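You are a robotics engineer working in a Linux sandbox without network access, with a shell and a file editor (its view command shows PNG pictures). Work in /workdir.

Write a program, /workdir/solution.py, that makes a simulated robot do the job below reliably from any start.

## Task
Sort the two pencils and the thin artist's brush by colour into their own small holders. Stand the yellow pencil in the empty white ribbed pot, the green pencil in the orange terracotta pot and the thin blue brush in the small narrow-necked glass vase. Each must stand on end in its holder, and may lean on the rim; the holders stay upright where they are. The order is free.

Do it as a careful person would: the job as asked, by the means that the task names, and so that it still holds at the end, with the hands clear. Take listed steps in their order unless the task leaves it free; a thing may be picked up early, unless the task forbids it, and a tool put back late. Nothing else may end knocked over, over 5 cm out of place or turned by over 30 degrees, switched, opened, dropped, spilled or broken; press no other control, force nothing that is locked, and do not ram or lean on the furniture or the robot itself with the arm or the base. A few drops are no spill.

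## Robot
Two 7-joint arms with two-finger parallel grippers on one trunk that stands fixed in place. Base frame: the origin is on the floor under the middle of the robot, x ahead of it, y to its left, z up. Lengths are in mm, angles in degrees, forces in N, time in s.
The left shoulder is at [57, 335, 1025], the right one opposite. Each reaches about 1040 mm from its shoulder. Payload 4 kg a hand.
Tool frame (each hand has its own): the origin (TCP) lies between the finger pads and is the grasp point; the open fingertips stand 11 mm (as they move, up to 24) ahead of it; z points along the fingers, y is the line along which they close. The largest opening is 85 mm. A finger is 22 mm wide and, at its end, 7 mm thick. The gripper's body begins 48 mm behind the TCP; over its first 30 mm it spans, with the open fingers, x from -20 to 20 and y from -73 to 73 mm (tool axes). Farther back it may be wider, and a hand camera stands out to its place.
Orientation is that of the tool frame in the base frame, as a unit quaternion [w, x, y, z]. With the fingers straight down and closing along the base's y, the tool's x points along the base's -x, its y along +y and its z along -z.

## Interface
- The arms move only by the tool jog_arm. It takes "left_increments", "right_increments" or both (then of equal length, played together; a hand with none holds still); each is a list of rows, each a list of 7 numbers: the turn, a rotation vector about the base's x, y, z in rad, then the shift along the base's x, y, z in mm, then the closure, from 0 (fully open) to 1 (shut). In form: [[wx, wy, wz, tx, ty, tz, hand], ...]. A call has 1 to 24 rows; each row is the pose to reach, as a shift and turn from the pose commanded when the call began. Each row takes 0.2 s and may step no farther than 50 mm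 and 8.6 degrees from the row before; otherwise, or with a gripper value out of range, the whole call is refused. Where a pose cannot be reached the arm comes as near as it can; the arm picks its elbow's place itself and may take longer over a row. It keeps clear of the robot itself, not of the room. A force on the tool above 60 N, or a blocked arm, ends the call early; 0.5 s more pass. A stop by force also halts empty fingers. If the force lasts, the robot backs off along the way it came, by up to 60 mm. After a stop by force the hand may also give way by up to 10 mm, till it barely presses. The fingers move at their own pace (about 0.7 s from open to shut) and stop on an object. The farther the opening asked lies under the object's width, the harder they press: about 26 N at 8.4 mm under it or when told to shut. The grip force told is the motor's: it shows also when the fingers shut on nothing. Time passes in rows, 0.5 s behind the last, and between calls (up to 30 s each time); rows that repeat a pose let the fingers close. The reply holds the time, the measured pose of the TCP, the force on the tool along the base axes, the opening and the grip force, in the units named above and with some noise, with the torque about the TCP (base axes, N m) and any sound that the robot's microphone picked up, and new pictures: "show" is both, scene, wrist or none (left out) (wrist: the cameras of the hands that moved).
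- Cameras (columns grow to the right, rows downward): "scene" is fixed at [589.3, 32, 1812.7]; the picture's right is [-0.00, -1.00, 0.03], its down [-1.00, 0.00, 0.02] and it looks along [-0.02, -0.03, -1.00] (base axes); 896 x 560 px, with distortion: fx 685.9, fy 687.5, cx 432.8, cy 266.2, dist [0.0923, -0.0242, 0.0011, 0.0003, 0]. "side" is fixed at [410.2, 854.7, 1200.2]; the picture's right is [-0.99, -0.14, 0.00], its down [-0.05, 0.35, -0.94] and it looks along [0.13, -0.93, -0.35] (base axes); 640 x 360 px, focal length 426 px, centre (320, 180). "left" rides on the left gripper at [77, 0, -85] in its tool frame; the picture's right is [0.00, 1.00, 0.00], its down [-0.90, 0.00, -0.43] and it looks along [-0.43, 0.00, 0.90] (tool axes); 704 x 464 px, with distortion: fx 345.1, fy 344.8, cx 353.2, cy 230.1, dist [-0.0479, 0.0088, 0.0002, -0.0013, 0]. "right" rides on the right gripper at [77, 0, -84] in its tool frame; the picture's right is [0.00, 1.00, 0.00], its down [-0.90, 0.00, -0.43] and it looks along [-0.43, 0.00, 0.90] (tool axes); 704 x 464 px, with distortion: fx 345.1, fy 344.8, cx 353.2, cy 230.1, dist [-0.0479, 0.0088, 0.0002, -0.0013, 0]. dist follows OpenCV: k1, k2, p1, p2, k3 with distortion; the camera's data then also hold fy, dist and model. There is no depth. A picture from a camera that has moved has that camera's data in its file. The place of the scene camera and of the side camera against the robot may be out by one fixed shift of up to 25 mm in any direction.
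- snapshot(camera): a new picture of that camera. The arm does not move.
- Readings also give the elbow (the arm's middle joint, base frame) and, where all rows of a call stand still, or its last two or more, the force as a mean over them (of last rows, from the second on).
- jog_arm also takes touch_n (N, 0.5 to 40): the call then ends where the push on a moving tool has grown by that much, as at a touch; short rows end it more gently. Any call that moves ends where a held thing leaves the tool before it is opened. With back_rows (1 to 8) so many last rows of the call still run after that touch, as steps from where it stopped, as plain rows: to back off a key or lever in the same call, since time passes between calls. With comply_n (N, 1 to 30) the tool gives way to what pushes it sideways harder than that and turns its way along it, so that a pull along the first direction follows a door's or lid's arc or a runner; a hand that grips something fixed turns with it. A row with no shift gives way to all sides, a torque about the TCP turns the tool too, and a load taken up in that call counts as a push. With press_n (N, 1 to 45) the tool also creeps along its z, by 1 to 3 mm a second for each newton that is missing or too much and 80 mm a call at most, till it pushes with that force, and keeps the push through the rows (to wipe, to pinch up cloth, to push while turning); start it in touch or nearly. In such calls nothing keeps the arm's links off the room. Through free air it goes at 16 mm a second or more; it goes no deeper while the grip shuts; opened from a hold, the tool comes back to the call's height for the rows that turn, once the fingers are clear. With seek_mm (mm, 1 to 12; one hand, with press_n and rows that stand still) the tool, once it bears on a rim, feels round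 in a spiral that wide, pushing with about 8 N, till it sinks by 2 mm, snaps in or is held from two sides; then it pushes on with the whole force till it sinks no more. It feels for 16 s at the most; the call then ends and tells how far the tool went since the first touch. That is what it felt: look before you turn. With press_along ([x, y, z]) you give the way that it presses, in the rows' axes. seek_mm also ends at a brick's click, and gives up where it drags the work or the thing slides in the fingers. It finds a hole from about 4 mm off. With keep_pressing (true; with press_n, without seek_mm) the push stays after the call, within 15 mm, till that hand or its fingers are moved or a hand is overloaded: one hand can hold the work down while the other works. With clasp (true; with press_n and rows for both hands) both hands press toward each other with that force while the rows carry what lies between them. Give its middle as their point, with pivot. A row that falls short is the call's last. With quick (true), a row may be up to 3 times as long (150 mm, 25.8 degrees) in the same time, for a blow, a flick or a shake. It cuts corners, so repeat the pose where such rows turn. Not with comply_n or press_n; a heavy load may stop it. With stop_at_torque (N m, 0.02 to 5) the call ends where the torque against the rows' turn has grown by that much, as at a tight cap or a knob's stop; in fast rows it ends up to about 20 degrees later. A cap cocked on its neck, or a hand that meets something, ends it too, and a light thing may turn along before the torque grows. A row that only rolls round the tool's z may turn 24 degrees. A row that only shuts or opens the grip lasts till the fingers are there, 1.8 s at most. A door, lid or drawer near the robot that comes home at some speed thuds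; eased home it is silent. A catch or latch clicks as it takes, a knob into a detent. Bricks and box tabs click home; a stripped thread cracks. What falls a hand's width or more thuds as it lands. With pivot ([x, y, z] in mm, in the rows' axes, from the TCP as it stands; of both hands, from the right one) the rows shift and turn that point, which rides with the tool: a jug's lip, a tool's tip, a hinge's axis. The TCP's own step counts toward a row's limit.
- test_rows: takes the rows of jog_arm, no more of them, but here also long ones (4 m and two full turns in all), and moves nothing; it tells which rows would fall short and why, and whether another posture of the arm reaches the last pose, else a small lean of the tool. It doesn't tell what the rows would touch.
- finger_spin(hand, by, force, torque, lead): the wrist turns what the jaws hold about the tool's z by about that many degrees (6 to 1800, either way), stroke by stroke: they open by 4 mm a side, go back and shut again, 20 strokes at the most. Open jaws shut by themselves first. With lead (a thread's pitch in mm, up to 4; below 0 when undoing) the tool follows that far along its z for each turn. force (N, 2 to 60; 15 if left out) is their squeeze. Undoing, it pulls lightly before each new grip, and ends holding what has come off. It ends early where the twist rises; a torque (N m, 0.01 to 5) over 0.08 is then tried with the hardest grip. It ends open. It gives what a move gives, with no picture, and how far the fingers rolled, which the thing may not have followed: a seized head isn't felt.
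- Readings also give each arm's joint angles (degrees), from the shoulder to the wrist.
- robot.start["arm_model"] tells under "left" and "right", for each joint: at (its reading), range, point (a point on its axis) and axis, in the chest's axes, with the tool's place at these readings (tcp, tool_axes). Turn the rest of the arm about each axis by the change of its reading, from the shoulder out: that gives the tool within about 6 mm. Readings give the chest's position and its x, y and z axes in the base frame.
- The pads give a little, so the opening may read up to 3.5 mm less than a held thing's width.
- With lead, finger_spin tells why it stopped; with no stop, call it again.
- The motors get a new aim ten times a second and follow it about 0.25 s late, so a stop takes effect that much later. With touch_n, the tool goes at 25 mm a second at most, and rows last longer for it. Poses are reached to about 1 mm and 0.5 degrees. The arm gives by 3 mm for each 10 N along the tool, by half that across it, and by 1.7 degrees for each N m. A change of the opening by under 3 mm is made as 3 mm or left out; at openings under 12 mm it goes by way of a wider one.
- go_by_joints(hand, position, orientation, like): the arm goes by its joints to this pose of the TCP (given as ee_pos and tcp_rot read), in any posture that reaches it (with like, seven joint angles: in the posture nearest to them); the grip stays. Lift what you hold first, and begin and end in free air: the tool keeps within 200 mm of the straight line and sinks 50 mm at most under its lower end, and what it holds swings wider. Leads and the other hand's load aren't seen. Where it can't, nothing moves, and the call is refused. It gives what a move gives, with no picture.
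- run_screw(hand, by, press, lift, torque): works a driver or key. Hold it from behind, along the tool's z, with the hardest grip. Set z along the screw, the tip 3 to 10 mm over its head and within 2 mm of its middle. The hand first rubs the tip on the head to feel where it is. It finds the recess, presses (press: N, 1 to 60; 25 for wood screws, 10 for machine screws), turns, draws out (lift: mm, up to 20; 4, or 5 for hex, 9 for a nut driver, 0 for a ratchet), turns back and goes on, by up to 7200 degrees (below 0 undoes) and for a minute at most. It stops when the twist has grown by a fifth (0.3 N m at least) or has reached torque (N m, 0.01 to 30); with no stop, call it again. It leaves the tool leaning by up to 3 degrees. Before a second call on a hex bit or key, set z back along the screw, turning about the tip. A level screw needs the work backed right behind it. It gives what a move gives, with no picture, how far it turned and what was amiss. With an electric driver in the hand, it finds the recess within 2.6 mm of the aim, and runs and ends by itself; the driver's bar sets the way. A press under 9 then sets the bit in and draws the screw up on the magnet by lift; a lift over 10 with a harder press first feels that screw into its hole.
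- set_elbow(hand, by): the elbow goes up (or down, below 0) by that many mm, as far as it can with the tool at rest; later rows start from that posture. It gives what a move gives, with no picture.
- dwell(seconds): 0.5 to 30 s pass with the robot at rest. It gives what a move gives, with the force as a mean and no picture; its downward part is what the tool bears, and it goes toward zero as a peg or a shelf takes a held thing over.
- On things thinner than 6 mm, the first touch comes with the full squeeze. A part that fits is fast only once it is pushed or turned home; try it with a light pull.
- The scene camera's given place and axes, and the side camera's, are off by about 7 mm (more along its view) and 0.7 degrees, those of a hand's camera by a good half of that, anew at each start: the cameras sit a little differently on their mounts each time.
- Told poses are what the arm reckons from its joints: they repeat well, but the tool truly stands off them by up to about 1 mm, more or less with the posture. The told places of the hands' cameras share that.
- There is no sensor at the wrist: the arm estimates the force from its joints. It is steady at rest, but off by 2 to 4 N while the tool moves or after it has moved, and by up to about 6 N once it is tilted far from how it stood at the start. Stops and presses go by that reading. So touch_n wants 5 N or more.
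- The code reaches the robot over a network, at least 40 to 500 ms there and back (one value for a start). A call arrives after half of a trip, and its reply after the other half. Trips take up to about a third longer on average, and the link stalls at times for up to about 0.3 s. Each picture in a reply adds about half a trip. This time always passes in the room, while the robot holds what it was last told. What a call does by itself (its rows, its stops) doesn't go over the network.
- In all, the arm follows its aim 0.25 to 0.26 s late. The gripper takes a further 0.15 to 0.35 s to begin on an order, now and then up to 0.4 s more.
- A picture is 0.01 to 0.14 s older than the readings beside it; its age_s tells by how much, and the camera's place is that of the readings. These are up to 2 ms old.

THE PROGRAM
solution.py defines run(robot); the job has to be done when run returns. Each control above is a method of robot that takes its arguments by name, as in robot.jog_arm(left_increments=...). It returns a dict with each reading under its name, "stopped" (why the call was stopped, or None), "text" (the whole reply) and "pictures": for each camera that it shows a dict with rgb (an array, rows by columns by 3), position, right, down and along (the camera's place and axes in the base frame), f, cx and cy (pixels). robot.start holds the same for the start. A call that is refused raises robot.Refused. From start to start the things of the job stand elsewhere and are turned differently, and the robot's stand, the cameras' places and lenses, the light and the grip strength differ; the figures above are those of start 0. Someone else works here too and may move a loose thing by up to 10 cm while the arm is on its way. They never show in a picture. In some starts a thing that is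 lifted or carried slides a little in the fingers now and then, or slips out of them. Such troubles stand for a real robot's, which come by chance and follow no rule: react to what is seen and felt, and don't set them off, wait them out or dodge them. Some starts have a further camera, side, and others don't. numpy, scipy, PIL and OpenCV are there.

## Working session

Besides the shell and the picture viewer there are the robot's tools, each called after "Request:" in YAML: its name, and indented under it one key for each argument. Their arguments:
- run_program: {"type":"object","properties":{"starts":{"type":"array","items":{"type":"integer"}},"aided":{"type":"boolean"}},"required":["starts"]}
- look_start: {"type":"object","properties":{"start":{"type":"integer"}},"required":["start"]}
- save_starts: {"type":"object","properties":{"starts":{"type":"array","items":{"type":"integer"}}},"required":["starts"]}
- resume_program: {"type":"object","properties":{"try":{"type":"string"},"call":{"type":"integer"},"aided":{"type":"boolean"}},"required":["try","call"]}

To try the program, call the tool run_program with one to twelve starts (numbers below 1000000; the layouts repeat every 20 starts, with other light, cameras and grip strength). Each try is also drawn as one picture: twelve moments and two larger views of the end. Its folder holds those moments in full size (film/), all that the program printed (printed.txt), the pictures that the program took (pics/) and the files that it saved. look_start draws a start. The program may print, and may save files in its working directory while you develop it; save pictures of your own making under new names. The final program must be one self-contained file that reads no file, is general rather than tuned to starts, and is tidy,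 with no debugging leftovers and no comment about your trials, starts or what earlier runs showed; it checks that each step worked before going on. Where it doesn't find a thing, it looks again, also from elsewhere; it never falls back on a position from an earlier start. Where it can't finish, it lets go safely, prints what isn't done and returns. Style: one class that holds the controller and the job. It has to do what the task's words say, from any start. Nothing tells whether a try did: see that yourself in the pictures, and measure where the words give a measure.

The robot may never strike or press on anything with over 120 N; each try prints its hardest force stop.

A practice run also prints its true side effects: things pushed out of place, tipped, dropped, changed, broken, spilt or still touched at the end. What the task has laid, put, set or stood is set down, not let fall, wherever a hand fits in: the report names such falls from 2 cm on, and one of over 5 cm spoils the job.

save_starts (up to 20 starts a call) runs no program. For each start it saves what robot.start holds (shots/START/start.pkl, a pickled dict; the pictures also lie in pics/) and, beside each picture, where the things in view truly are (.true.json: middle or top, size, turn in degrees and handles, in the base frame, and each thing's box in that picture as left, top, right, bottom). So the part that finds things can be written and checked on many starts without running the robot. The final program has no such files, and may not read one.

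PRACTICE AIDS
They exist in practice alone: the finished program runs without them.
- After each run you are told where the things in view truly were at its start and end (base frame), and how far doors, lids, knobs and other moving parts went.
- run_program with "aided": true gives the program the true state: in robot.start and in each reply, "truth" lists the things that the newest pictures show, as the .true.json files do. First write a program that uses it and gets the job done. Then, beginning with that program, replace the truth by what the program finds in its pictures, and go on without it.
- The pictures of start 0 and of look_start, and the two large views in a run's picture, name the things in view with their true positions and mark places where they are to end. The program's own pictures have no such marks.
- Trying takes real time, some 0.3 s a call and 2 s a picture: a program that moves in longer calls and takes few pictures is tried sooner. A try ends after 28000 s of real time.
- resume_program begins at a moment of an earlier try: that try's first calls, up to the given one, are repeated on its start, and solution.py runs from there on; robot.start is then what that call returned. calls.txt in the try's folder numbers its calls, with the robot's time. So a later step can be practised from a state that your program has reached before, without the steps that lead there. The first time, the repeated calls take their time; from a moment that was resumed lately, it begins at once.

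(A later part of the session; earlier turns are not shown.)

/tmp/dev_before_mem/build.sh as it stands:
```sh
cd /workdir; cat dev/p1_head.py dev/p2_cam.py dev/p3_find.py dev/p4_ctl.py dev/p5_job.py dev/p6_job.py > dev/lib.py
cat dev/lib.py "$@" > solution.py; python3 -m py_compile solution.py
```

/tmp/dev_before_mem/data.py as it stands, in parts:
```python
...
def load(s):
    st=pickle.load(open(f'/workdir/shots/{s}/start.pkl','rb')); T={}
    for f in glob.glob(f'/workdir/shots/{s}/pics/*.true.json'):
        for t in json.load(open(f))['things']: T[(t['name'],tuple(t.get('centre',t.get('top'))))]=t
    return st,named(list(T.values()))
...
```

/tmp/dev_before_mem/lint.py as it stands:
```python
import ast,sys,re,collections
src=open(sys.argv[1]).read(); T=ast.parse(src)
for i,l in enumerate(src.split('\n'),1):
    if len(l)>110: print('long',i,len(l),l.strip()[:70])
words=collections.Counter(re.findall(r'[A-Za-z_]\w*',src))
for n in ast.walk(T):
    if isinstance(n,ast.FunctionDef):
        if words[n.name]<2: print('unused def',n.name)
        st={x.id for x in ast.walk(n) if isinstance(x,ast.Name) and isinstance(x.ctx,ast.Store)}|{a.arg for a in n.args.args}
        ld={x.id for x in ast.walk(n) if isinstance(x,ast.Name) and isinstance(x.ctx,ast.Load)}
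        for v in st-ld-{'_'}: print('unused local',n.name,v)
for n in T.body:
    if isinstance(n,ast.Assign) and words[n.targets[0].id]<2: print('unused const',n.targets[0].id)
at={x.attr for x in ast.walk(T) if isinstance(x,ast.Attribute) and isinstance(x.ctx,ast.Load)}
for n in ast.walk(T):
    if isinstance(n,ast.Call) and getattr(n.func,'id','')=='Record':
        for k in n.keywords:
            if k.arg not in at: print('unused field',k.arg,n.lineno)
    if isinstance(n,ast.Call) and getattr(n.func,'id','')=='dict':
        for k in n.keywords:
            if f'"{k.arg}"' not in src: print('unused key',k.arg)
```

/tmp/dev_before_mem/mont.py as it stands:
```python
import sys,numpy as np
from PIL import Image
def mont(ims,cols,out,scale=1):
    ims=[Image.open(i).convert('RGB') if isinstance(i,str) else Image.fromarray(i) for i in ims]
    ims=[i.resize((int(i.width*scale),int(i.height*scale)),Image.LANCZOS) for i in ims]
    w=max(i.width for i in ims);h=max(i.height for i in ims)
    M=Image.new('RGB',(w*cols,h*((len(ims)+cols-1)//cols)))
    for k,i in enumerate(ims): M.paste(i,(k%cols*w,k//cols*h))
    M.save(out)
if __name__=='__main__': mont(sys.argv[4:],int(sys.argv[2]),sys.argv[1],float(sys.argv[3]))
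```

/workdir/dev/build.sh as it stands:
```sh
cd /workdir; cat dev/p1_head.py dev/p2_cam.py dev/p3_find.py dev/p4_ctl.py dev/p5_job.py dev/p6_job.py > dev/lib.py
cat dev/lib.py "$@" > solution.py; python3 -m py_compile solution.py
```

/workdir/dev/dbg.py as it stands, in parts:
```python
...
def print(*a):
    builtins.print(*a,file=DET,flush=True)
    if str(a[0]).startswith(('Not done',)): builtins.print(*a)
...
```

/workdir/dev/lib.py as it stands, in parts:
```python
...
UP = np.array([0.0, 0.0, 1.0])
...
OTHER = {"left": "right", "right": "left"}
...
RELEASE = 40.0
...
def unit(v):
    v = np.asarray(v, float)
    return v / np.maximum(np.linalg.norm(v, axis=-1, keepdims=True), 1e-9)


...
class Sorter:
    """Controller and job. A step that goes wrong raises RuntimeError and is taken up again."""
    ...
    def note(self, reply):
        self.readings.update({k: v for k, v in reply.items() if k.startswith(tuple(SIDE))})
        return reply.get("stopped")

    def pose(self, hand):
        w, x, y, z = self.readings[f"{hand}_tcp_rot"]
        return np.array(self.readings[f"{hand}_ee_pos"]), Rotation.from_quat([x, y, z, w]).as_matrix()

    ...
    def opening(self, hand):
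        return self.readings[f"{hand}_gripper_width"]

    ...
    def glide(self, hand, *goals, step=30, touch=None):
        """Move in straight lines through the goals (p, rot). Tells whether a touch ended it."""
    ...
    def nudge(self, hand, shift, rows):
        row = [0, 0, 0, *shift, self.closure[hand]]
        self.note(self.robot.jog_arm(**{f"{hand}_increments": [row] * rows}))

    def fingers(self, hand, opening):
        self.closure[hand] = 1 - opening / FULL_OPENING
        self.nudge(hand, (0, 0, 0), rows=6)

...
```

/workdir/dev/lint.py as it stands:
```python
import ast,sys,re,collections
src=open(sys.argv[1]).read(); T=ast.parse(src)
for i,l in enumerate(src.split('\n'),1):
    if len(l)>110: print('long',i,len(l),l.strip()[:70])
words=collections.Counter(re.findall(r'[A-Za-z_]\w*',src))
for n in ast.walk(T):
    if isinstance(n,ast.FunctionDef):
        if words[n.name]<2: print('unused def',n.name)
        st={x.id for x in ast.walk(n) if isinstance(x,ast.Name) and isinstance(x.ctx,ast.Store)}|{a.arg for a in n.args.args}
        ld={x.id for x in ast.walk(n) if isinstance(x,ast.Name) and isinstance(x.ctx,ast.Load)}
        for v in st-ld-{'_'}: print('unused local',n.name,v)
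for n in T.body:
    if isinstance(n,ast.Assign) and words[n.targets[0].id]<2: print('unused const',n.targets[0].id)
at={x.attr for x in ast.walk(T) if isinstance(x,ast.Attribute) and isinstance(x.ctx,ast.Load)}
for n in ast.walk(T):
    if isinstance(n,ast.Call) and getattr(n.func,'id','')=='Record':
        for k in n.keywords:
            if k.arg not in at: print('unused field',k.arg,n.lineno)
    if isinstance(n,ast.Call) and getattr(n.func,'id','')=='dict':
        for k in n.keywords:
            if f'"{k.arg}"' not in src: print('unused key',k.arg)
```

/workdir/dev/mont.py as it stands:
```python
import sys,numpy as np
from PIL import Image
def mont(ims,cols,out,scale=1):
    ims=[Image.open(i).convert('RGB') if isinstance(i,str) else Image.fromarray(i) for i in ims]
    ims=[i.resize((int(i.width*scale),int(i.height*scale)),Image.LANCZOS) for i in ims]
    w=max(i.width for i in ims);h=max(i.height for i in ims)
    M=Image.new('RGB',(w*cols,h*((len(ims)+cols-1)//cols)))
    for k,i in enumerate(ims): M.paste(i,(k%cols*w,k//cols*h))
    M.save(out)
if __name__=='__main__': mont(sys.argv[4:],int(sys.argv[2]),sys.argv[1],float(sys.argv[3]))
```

```bash
cd /workdir && grep -n "confirm\|carry\|lower\|measure" runs/032_start405/detail.txt | head -40; for d in runs/*start200 runs/*start314; do echo $d; grep -n "confirm (.*array\|carry\|lower" $d/detail.txt | head -40; done; cat dev/logs.py; sed -n 1,200p runs/032_start317/calls.txt | awk '$0 ~ /2[23][0-9]\.[0-9]/' | cut -c1-200
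```

```text
2: 70.8 confirm ('yellow', False)
3: 70.8 confirm ('green', False)
4: 70.8 confirm ('blue', False)
7: 121.8 lower (0.1, [1.5, 0.8, 0.9])
9: 135.1 carry ('w=7.5 tip [-125.3   69.6] ang 70.0 mid [837.6 146.5 967.6]', [0.87, -0.18, -0.46])
11: 139.0 measure_hold (True, 'w=7.5 tip [-127.6   70.7] ang 70.4 mid [838.  146.7 965.3]', [], 22)
13: 140.4 measure_hold (True, 'w=7.5 tip [-127.5   70.3] ang 70.2 mid [839.8 149.  954.4]', [], 23)
14: 143.8 lower (0.0, [2.9, 1.4, -1.5])
16: 150.3 lower (-3.7, [2.6, 0.8, -0.3])
17: 169.1 confirm ('yellow', (array([793.5, 191.2, 835.7]), 36))
18: 169.1 confirm ('green', False)
19: 169.1 confirm ('blue', False)
22: 183.3 lower (-0.1, [2.3, 1.2, 1.1])
24: 198.7 carry ('w=7.5 tip [-125.3   69.6] ang 70.0 mid [775.5   9.1 970. ]', [0.86, -0.23, -0.46])
26: 202.1 measure_hold (True, 'w=7.5 tip [-124.4   69.3] ang 70.1 mid [775.9   9.3 970.7]', [], 30)
28: 203.5 measure_hold (True, 'w=7.5 tip [-123.8   69.2] ang 70.1 mid [772.8  12.3 959. ]', [], 31)
29: 206.8 lower (0.0, [1.4, 1.7, -1.9])
31: 213.1 lower (-0.3, [3.1, 3.1, -0.8])
32: 232.9 confirm ('yellow', (array([789.7, 188.1, 833.4]), 39))
33: 232.9 confirm ('green', (array([773. ,  13. , 851.5]), 11))
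34: 232.9 confirm ('blue', False)
37: 246.8 lower (-0.1, [0.8, -0.4, 0.9])
39: 266.1 carry ('w=7.5 tip [-147.2   76.7] ang 70.0 mid [ 575.9 -127.9 1053.5]', [0.76, -0.55, -0.34])
41: 269.8 measure_hold (True, 'w=7.5 tip [-140.2   85.4] ang 66.1 mid [ 578.3 -129.8 1056.9]', [], 38)
43: 271.6 measure_hold (True, 'w=7.5 tip [-140.2   85.3] ang 66.2 mid [ 578.3 -125.  1037.3]', [], 39)
44: 274.9 lower (0.0, [3.2, -0.2, -0.3])
46: 282.6 lower (1.2, [3.0, -1.6, 2.2])
47: 311.2 confirm ('yellow', (array([791. , 193.8, 838.2]), 33))
48: 311.2 confirm ('green', (array([773. ,  13. , 851.5]), 11))
49: 311.2 confirm ('blue', (array([ 577.1, -123.8,  883.9]), 3))
runs/029_start200
runs/030_start200
7: 133.4 lower (-0.3, [0.5, -0.2, 1.6])
16: 183.8 lower (-0.3, [-0.1, 0.9, 0.9])
25: 232.2 lower (-0.2, [0.4, -0.7, 0.3])
27: 245.6 carry ('w=6.4 tip [-125.3   69.6] ang 70.0 mid [815.   85.2 968. ]', [0.81, -0.36, -0.46])
32: 255.3 lower (0.0, [0.9, 0.0, 0.2])
34: 262.6 lower (-3.1, [0.8, -1.2, 0.1])
35: 284.2 confirm ('yellow', (array([815.6,  85.7, 852.3]), 4))
40: 306.9 lower (0.7, [0.8, -0.4, 2.6])
42: 320.4 carry ('w=7.6 tip [-125.3   69.6] ang 70.0 mid [834.6 -62.5 972.2]', [0.84, -0.18, -0.51])
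47: 329.9 lower (0.0, [0.6, -1.1, -2.2])
49: 336.9 lower (0.4, [-0.2, -0.7, -1.0])
50: 362.9 confirm ('yellow', (array([815.6,  85.7, 852.3]), 4))
51: 362.9 confirm ('green', (array([834.4, -64.5, 851.8]), 10))
55: 381.5 lower (0.9, [0.7, -1.1, 0.9])
57: 400.1 carry ('w=8.5 tip [-163.    19.4] ang 90.0 mid [ 454.6 -222.9 1054.6]', [-0.1, 0.99, -0.0])
62: 411.5 lower (0.0, [-0.8, 0.3, 6.0])
64: 419.9 lower (1.2, [-0.4, 0.8, 5.5])
65: 437.0 confirm ('yellow', (array([815.6,  85.7, 852.3]), 4))
66: 437.0 confirm ('green', (array([834.4, -64.5, 851.8]), 10))
67: 437.0 confirm ('blue', (array([ 456.9, -227.1,  883.9]), 2))
runs/031_start314
17: 177.3 lower (-0.1, [-1.3, 0.1, 2.5])
19: 192.7 carry ('w=6.8 tip [-125.3   69.6] ang 70.0 mid [836.2  48.4 964.9]', [0.87, -0.18, -0.46])
24: 202.4 lower (0.0, [-1.1, -0.7, 1.3])
26: 209.8 lower (-5.1, [-1.8, -0.5, 1.9])
27: 233.0 confirm ('yellow', (array([834.9,  47.6, 852. ]), 6))
32: 250.1 lower (0.1, [-1.1, -0.9, 2.6])
34: 265.6 carry ('w=6.4 tip [-134.8   45.8] ang 80.0 mid [987.2 -58.1 972.7]', [0.93, 0.23, -0.3])
39: 275.6 lower (0.0, [1.0, 0.2, 0.9])
41: 283.2 lower (-0.8, [1.7, -1.8, 1.4])
42: 303.0 confirm ('yellow', (array([834.9,  47.6, 852. ]), 6))
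43: 303.0 confirm ('green', (array([967.9, -49.1, 831. ]), 42))
47: 318.5 lower (0.2, [-0.1, -0.4, 1.8])
49: 334.8 carry ('w=8.0 tip [-147.2   76.7] ang 70.0 mid [ 499.  -206.4 1053.4]', [-0.1, 0.93, -0.34])
54: 345.5 lower (0.0, [-1.9, 0.6, 4.5])
56: 354.2 lower (-0.8, [0.3, 0.7, 4.3])
57: 369.3 confirm ('yellow', (array([834.9,  47.6, 852. ]), 6))
58: 369.3 confirm ('green', (array([967.9, -49.1, 831. ]), 42))
59: 369.3 confirm ('blue', (array([ 501.4, -211.4,  883.8]), 3))
import pickle,sys,glob; sys.path.insert(0,'/workdir/dev')
from lib import *
from mont import mont
np.set_printoptions(suppress=True,linewidth=200,precision=1)
def fat(d):
    v=Record(**d); v.rgb=cv2.imdecode(v.rgb,1)
    v.clear=make_view(dict(rgb=v.rgb,position=v.position,right=v.axes[:,0],down=v.axes[:,1],along=v.axes[:,2],f=v.focal[0],cx=v.centre[0],cy=v.centre[1]),v.camera).clear
    return v
def loadlog(d):
    L=pickle.load(open(f'/workdir/runs/{d}/log.pkl','rb'))
    L['views']=[fat(v) for v in L['views']]; L['survey']=[fat(v) for v in L['survey']]; return L
def lab(v):
    im=v.rgb.copy(); cv2.putText(im,f'{v.n} {v.camera} {v.tag} {v.clock}',(4,18),0,.6,(255,255,0),2); return im
if __name__=='__main__':
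    L=loadlog(sys.argv[1])
    if len(sys.argv)==2: print([(v.n,v.camera[0],v.tag,v.clock) for v in L['views']])
    else: mont([lab(L['views'][int(i)]) for i in sys.argv[4:]],int(sys.argv[2]),'/workdir/v.png',float(sys.argv[3]))
92 220.1 s snapshot
93 223.7 s jog_arm
94 223.9 s snapshot
95 227.3 s jog_arm
96 230.7 s jog_arm
97 233.0 s jog_arm
98 236.1 s jog_arm
99 238.7 s jog_armgrep: runs/029_start200/detail.txt: No such file or directory
```

```bash
cd /workdir && cat dev/probe.py; sed -n 85,104p runs/032_start317/calls.txt; cat runs/032_start405/calls.txt | awk '$2>138 && $2<165'; cp solution.py dev/last_debug.py
```

```text
import pickle
np.set_printoptions(suppress=True,linewidth=200,precision=0)
def run(robot):
    st=pickle.load(open('/workdir/shots/9/start.pkl','rb')); keep=robot.start
    class R: start=st; Refused=robot.Refused
    s=Sorter(R); s.robot=robot; s.note(keep); s.closure['left']=1.0
    L=pickle.load(open('/workdir/runs/023_start109/log.pkl','rb'))
    s.clutter=np.load('/workdir/runs/023_start109/clutter.npz')['c'].astype(float); s.rims=L['rims']; s.front=340
    H=L['views'][18]['held']['left']; s.held['left']=Record(**H)
    _go=Sorter.go
    def gaps(a,b):
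        q=np.linspace(a,b,9); p,rot,pts,_=forward(s.arms['left'],q); C,r=arm_spheres(s.arms['left'],p,rot,pts[:,3],7)
        g=s.room_gap(C)-r; return g.min(1),g.argmin(1),p[[4,8]]
    def go(s,h,q):
        a=s.joints(h); _go(s,h,q); print('asked',q,'got',s.joints(h),'F',s.readings['left_force']); print('  plan',*gaps(a,q)[:2],'\n  real',*gaps(a,s.joints(h)))
    Sorter.go=go
    print(s.joints('left')); s.carry('left',WHITE_POT,[])
85 203.4 s jog_arm
86 207.6 s go_by_joints
87 211.0 s go_by_joints
88 213.5 s go_by_joints
89 217.3 s go_by_joints
90 217.6 s snapshot
91 219.9 s jog_arm
92 220.1 s snapshot
93 223.7 s jog_arm
94 223.9 s snapshot
95 227.3 s jog_arm
96 230.7 s jog_arm
97 233.0 s jog_arm
98 236.1 s jog_arm
99 238.7 s jog_arm
100 242.3 s go_by_joints
101 246.2 s go_by_joints
102 246.5 s snapshot
103 246.9 s snapshot
104 247.3 s snapshot
58 139.0 s go_by_joints
59 139.1 s snapshot
60 140.4 s jog_arm
61 140.5 s snapshot
62 143.8 s jog_arm
63 143.9 s snapshot
64 146.8 s jog_arm
65 150.3 s jog_arm
66 152.4 s jog_arm
67 155.2 s jog_arm
68 157.8 s jog_arm
69 161.6 s go_by_joints
```

```bash
cd /workdir && cat > dev/probe2.py <<'EOF'

import pickle
np.set_printoptions(suppress=True,linewidth=200,precision=1)
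def run(robot):
    st=pickle.load(open('/workdir/shots/9/start.pkl','rb')); keep=robot.start
    class R: start=st; Refused=robot.Refused
    s=Sorter(R); s.robot=robot; s.note(keep); s.note(robot.dwell(seconds=0.5))
    h='left' if s.opening('left')<20 else 'right'; s.closure[h]=1.0
    def shot(tag):
        r=robot.snapshot(camera=OTHER[h]); cv2.imwrite(f'p_{tag}.png',r['pictures'][OTHER[h]]['rgb'][...,::-1])
        print(tag,s.opening(h),s.readings[h+'_force'],[t['centre'] for t in r.get('truth') or [] if t['name']=='pencil' and t['centre'][2]>790])
    shot('0')
    s.fingers(h,RELEASE); shot('1'); s.note(robot.dwell(seconds=3)); shot('2')
    p,rot=s.pose(h)
    s.glide(h,(p-25*rot[:,2],rot),step=12); shot('3')
    s.glide(h,(p-55*rot[:,2],rot),step=12); shot('4')
    s.glide(h,(p-55*rot[:,2]+60*UP,rot),step=12); shot('5')
EOF
sh dev/build.sh dev/probe2.py
```

```text
(no output)
```

Request:
resume_program:
  try: "032_start317"
  call: 96
  aided: true

```text
start 317: the program ran to its end; ended at 245 s after 12 calls; force stops 0; side effects: none; picture: runs/033_start317/film.png
truly, at the start (base frame, mm): pencil middle [393.0, 116.0, 764.0], turned -5.0 degrees; ribbed pot middle [709.0, 50.0, 807.0], turned 90.0 degrees; pencil middle [450.0, -3.0, 764.0], turned 155.0 degrees; spare pot top [847.0, -38.0, 767.0], turned -94.0 degrees; art brush middle [492.0, -216.0, 765.0], turned -95.0 degrees; bud vase top [428.0, -145.0, 772.0], turned -84.0 degrees; bud vase middle [428.0, -145.0, 835.0], turned -84.0 degrees; rubber stamp middle [625.0, -370.0, 799.0], turned -90.0 degrees; small moss ball middle [645.0, 285.0, 850.0], turned -90.0 degrees; moss crumb middle [614.0, 203.0, 763.0], turned -22.0 degrees; moss crumb middle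 [632.0, 153.0, 764.0], turned -59.0 degrees; ink pad middle [715.0, -295.0, 766.0], turned -81.0 degrees; moss crumb middle [640.0, 215.0, 764.0], turned 2.0 degrees; grey pot middle [645.0, 285.0, 791.0], turned -90.0 degrees; moss crumb middle [670.0, 194.0, 764.0], turned -75.0 degrees; moss crumb middle [692.0, 229.0, 764.0], turned 8.0 degrees
truly, at the end (base frame, mm): pencil middle [748.0, 29.0, 851.0], turned -18.0 degrees; ribbed pot middle [709.0, 50.0, 807.0], turned 90.0 degrees; pencil middle [860.0, -18.0, 832.0], turned 66.0 degrees; spare pot top [847.0, -38.0, 767.0], turned -94.0 degrees; art brush middle [492.0, -216.0, 765.0], turned -95.0 degrees; bud vase top [428.0, -145.0, 772.0], turned -84.0 degrees; terracotta pot middle [847.0, -38.0, 809.0], turned -94.0 degrees; small moss ball middle [645.0, 285.0, 850.0], turned -90.0 degrees; moss crumb middle [670.0, 194.0, 764.0], turned -75.0 degrees; moss crumb middle [692.0, 229.0, 764.0], turned 8.0 degrees; moss crumb middle [632.0, 153.0, 764.0], turned -59.0 degrees; moss crumb middle [640.0, 215.0, 764.0], turned 2.0 degrees; ammonite label card middle [800.0, -165.0, 760.0], turned -101.0 degrees; moss crumb middle [614.0, 203.0, 763.0], turned -22.0 degrees; grey pot middle [645.0, 285.0, 791.0], turned -90.0 degrees; paste brush middle [795.0, 319.0, 767.0], turned 62.0 degrees
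truly, parts that move: hand vacuum power button slides from 0 (shut) to 2 (open) mm: -0 at the start, -0 to -0 on the way, -0 at the end; ink pad lid turns from 0 (shut) to 172 (open) degrees: 172 at the start, 172 to 172 on the way, 172 at the end; specimen scale tare button slides from 0 (shut) to 2 (open) mm: -0 at the start, -0 to -0 on the way, -0 at the end; desk lamp switch slides from 0 (shut) to 2 (open) mm: -0 at the start, -0 to -0 on the way, -0 at the end; labels drawer slides from 0 (shut) to 150 (open) mm: 0 at the start, 0 to 0 on the way, 0 at the end; fossils drawer slides from 0 (shut) to 150 (open) mm: 0 at the start, 0 to 0 on the way, 0 at the end
0 7.1 [8.4, 1.4, -1.4] [[748.0, 29.0, 851.0], [869.0, 1.0, 852.0]]
1 40.0 [8.4, 1.5, -1.6] [[748.0, 29.0, 851.0], [860.0, -18.0, 832.0]]
2 40.0 [8.4, 1.5, -1.7] [[748.0, 29.0, 851.0], [860.0, -18.0, 832.0]]
3 40.0 [7.4, 0.6, -1.4] [[748.0, 29.0, 851.0], [860.0, -18.0, 832.0]]
4 40.0 [7.6, 0.4, -1.9] [[748.0, 29.0, 851.0], [860.0, -18.0, 832.0]]
5 40.0 [8.9, 1.6, -1.6] [[748.0, 29.0, 851.0], [860.0, -18.0, 832.0]]
```

```bash
cd /workdir && python3 - <<'EOF'
import cv2,numpy as np
ims=[cv2.imread(f'runs/033_start317/p_{i}.png') for i in (0,1,5)]
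cv2.imwrite('v.png',np.hstack([cv2.resize(i[20:400,200:520],None,fx=1.6,fy=1.6,interpolation=cv2.INTER_CUBIC) for i in ims]))
EOF
```

```text
(no output)
```

View /workdir/v.png

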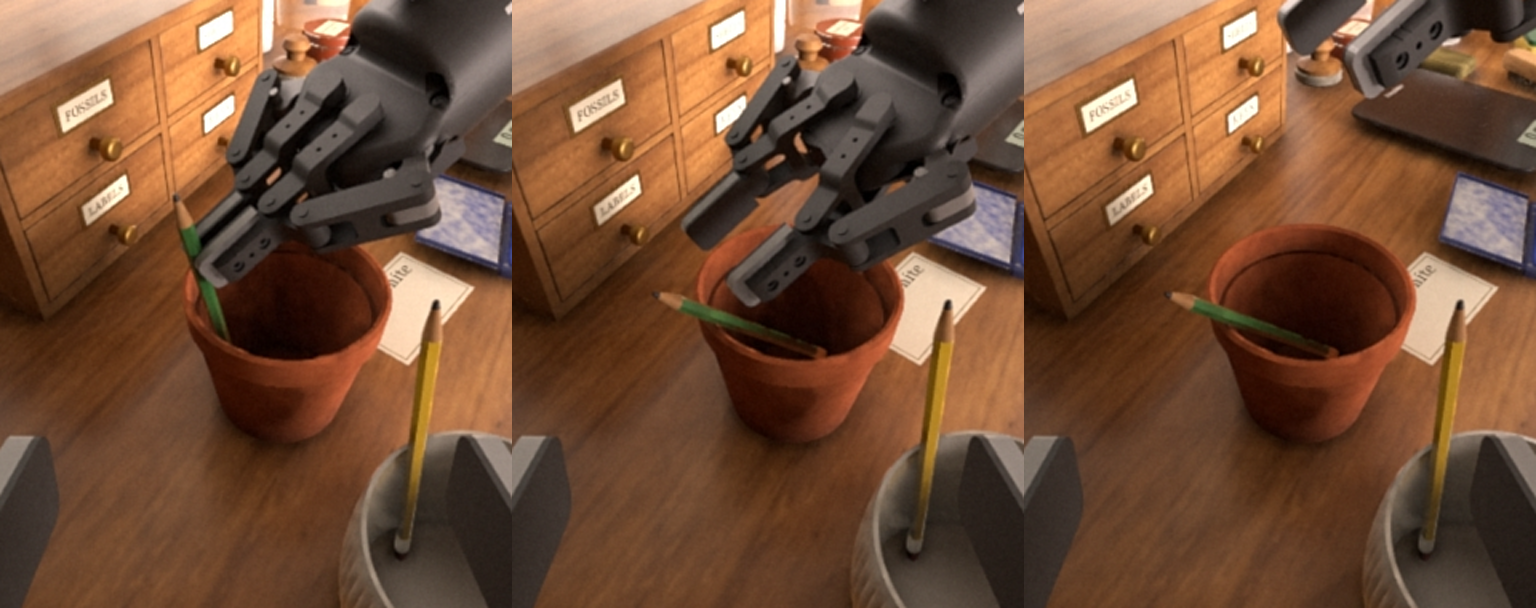

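```bash
cd /workdir && cat > dev/probe2.py <<'EOF'

import pickle
np.set_printoptions(suppress=True,linewidth=200,precision=1)
def run(robot):
    st=pickle.load(open('/workdir/shots/9/start.pkl','rb')); keep=robot.start
    class R: start=st; Refused=robot.Refused
    s=Sorter(R); s.robot=robot; s.note(keep); s.note(robot.dwell(seconds=0.5))
    h='left' if s.opening('left')<20 else 'right'; s.closure[h]=1.0
    def shot(tag):
        r=robot.snapshot(camera=OTHER[h]); cv2.imwrite(f'p_{tag}.png',r['pictures'][OTHER[h]]['rgb'][...,::-1])
        print(tag,s.opening(h),s.pose(h)[0],s.readings[h+'_force'],[t['centre'] for t in r.get('truth') or [] if t['name']=='pencil' and t['centre'][2]>790])
    shot('0')
    p,rot=s.pose(h)
    out=unit(rot[:,2]*(1,1,0))
    s.nudge(h,(VARIANT).tolist(),3); shot('a')
    s.fingers(h,RELEASE); shot('1')
EOF
sed -i 's/VARIANT/-out*2.5/' dev/probe2.py; sh dev/build.sh dev/probe2.py
```

```text
(no output)
```

Request:
resume_program:
  try: "032_start317"
  call: 96
  aided: true

```text
start 317: the program ran to its end; ended at 237 s after 6 calls; force stops 0; side effects: none; picture: runs/034_start317/film.png
truly, at the start (base frame, mm): pencil middle [393.0, 116.0, 764.0], turned -5.0 degrees; ribbed pot middle [709.0, 50.0, 807.0], turned 90.0 degrees; pencil middle [450.0, -3.0, 764.0], turned 155.0 degrees; spare pot top [847.0, -38.0, 767.0], turned -94.0 degrees; art brush middle [492.0, -216.0, 765.0], turned -95.0 degrees; bud vase top [428.0, -145.0, 772.0], turned -84.0 degrees; bud vase middle [428.0, -145.0, 835.0], turned -84.0 degrees; rubber stamp middle [625.0, -370.0, 799.0], turned -90.0 degrees; small moss ball middle [645.0, 285.0, 850.0], turned -90.0 degrees; moss crumb middle [614.0, 203.0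, 763.0], turned -22.0 degrees; moss crumb middle [632.0, 153.0, 764.0], turned -59.0 degrees; ink pad middle [715.0, -295.0, 766.0], turned -81.0 degrees; moss crumb middle [640.0, 215.0, 764.0], turned 2.0 degrees; grey pot middle [645.0, 285.0, 791.0], turned -90.0 degrees; moss crumb middle [670.0, 194.0, 764.0], turned -75.0 degrees; moss crumb middle [692.0, 229.0, 764.0], turned 8.0 degrees
truly, at the end (base frame, mm): pencil middle [748.0, 29.0, 851.0], turned -18.0 degrees; ribbed pot middle [709.0, 50.0, 807.0], turned 90.0 degrees; pencil middle [859.0, -18.0, 832.0], turned 75.0 degrees; spare pot top [847.0, -38.0, 767.0], turned -94.0 degrees; art brush middle [492.0, -216.0, 765.0], turned -95.0 degrees; terracotta pot middle [847.0, -38.0, 809.0], turned -94.0 degrees; ammonite label card middle [800.0, -165.0, 760.0], turned -101.0 degrees; small moss ball middle [645.0, 285.0, 850.0], turned -90.0 degrees; moss crumb middle [670.0, 194.0, 764.0], turned -75.0 degrees; moss crumb middle [692.0, 229.0, 764.0], turned 8.0 degrees; moss crumb middle [632.0, 153.0, 764.0], turned -59.0 degrees; moss crumb middle [640.0, 215.0, 764.0], turned 2.0 degrees; desk lamp middle [1031.0, 140.0, 988.0], turned -90.0 degrees; moss crumb middle [614.0, 203.0, 763.0], turned -22.0 degrees; grey pot middle [645.0, 285.0, 791.0], turned -90.0 degrees; fossils drawer middle [1125.0, -95.0, 874.0], slid to 0.0 (shut 0.0, open 150.0)
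truly, parts that move: fossils drawer slides from 0 (shut) to 150 (open) mm: 0 at the start, 0 to 0 on the way, 0 at the end
0 7.1 [862.2 -10.  907.4] [8.3, 1.5, -1.3] [[748.0, 29.0, 851.0], [869.0, 1.0, 852.0]]
a 7.1 [861.4 -12.1 907.3] [7.2, 1.0, -1.1] [[748.0, 29.0, 851.0], [868.0, -1.0, 852.0]]
1 40.0 [861.3 -12.  907.4] [7.2, 1.1, -1.3] [[748.0, 29.0, 851.0], [859.0, -18.0, 832.0]]
```

Request:
resume_program:
  try: "032_start405"
  call: 65
  aided: true

```text
start 405: the program ran to its end; ended at 155 s after 6 calls; force stops 0; side effects: none; picture: runs/035_start405/film.png
truly, at the start (base frame, mm): pencil middle [550.0, 318.0, 764.0], turned 123.0 degrees; ribbed pot middle [797.0, 159.0, 807.0], turned -29.0 degrees; pencil middle [431.0, 125.0, 764.0], turned -79.0 degrees; spare pot top [734.0, -13.0, 767.0], turned -9.0 degrees; art brush middle [378.0, -20.0, 765.0], turned 92.0 degrees; bud vase top [579.0, -124.0, 772.0], turned 117.0 degrees; bud vase middle [579.0, -124.0, 835.0], turned 117.0 degrees; rubber stamp middle [675.0, -270.0, 799.0], turned -90.0 degrees; terracotta pot middle [734.0, -13.0, 809.0], turned -9.0 degrees
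truly, at the end (base frame, mm): pencil middle [840.0, 171.0, 848.0], turned 51.0 degrees; ribbed pot middle [797.0, 159.0, 807.0], turned -29.0 degrees; pencil middle [431.0, 125.0, 764.0], turned -79.0 degrees; spare pot top [734.0, -13.0, 767.0], turned -9.0 degrees; art brush middle [378.0, -20.0, 765.0], turned 92.0 degrees; bud vase top [579.0, -124.0, 772.0], turned 117.0 degrees; terracotta pot middle [734.0, -13.0, 809.0], turned -9.0 degrees; ammonite label card middle [850.0, -65.0, 760.0], turned -101.0 degrees; moss crumb middle [682.0, 253.0, 764.0], turned -59.0 degrees; moss crumb middle [720.0, 294.0, 764.0], turned -75.0 degrees; moss crumb middle [742.0, 329.0, 764.0], turned 8.0 degrees; moss crumb middle [690.0, 315.0, 764.0], turned 2.0 degrees; ink pad lid middle [840.0, -183.0, 775.0], turned to 172.0 degrees (shut 0.0, open 172.0); moss crumb middle [664.0, 303.0, 763.0], turned -22.0 degrees; ink pad middle [765.0, -195.0, 766.0], turned -81.0 degrees; small moss ball middle [695.0, 385.0, 850.0], turned -90.0 degrees
truly, parts that move: specimen scale tare button slides from 0 (shut) to 2 (open) mm: -0 at the start, -0 to -0 on the way, -0 at the end; ink pad lid turns from 0 (shut) to 172 (open) degrees: 172 at the start, 172 to 172 on the way, 172 at the end
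0 6.8 [824.9 151.6 907.2] [2.5, 0.8, -0.3] [[840.0, 148.0, 852.0]]
a 6.8 [822.3 152.3 907.5] [2.9, 1.8, -1.6] [[837.0, 148.0, 852.0]]
1 40.0 [822.3 152.3 907.5] [3.1, 1.8, -1.9] [[840.0, 168.0, 849.0]]
```

```bash
cd /workdir && sh dev/build.sh && python3 dev/lint.py solution.py; grep -n "dbg\|pickle\|open(\|truth\|imwrite\|print(" solution.py; wc -l solution.py; awk 'length>112' solution.py | wc -l; cp solution.py dev/candidate2.py
```

```text
unused def __init__
247:def footprint(view, points):
260:    return np.uint8(np.clip(128 + 1600 * grain, 0, 255)), seen & (footprint(view, points) < 3.6)
505:            found.append(Record(blunt=blunt, way=way, middle=middle, flat=True, blur=footprint(view, middle)))
566:    seen = np.float32(seen & (footprint(view, wide) < 1.2 * gap))
1387:                print(f"Lining up again: {trouble}.")
1524:                print(f"Trying again: {trouble}.")
1528:            print(f"Not done: the {stick['name']} does not stand in the {holder['name']}.")
1528 solution.py
0
```

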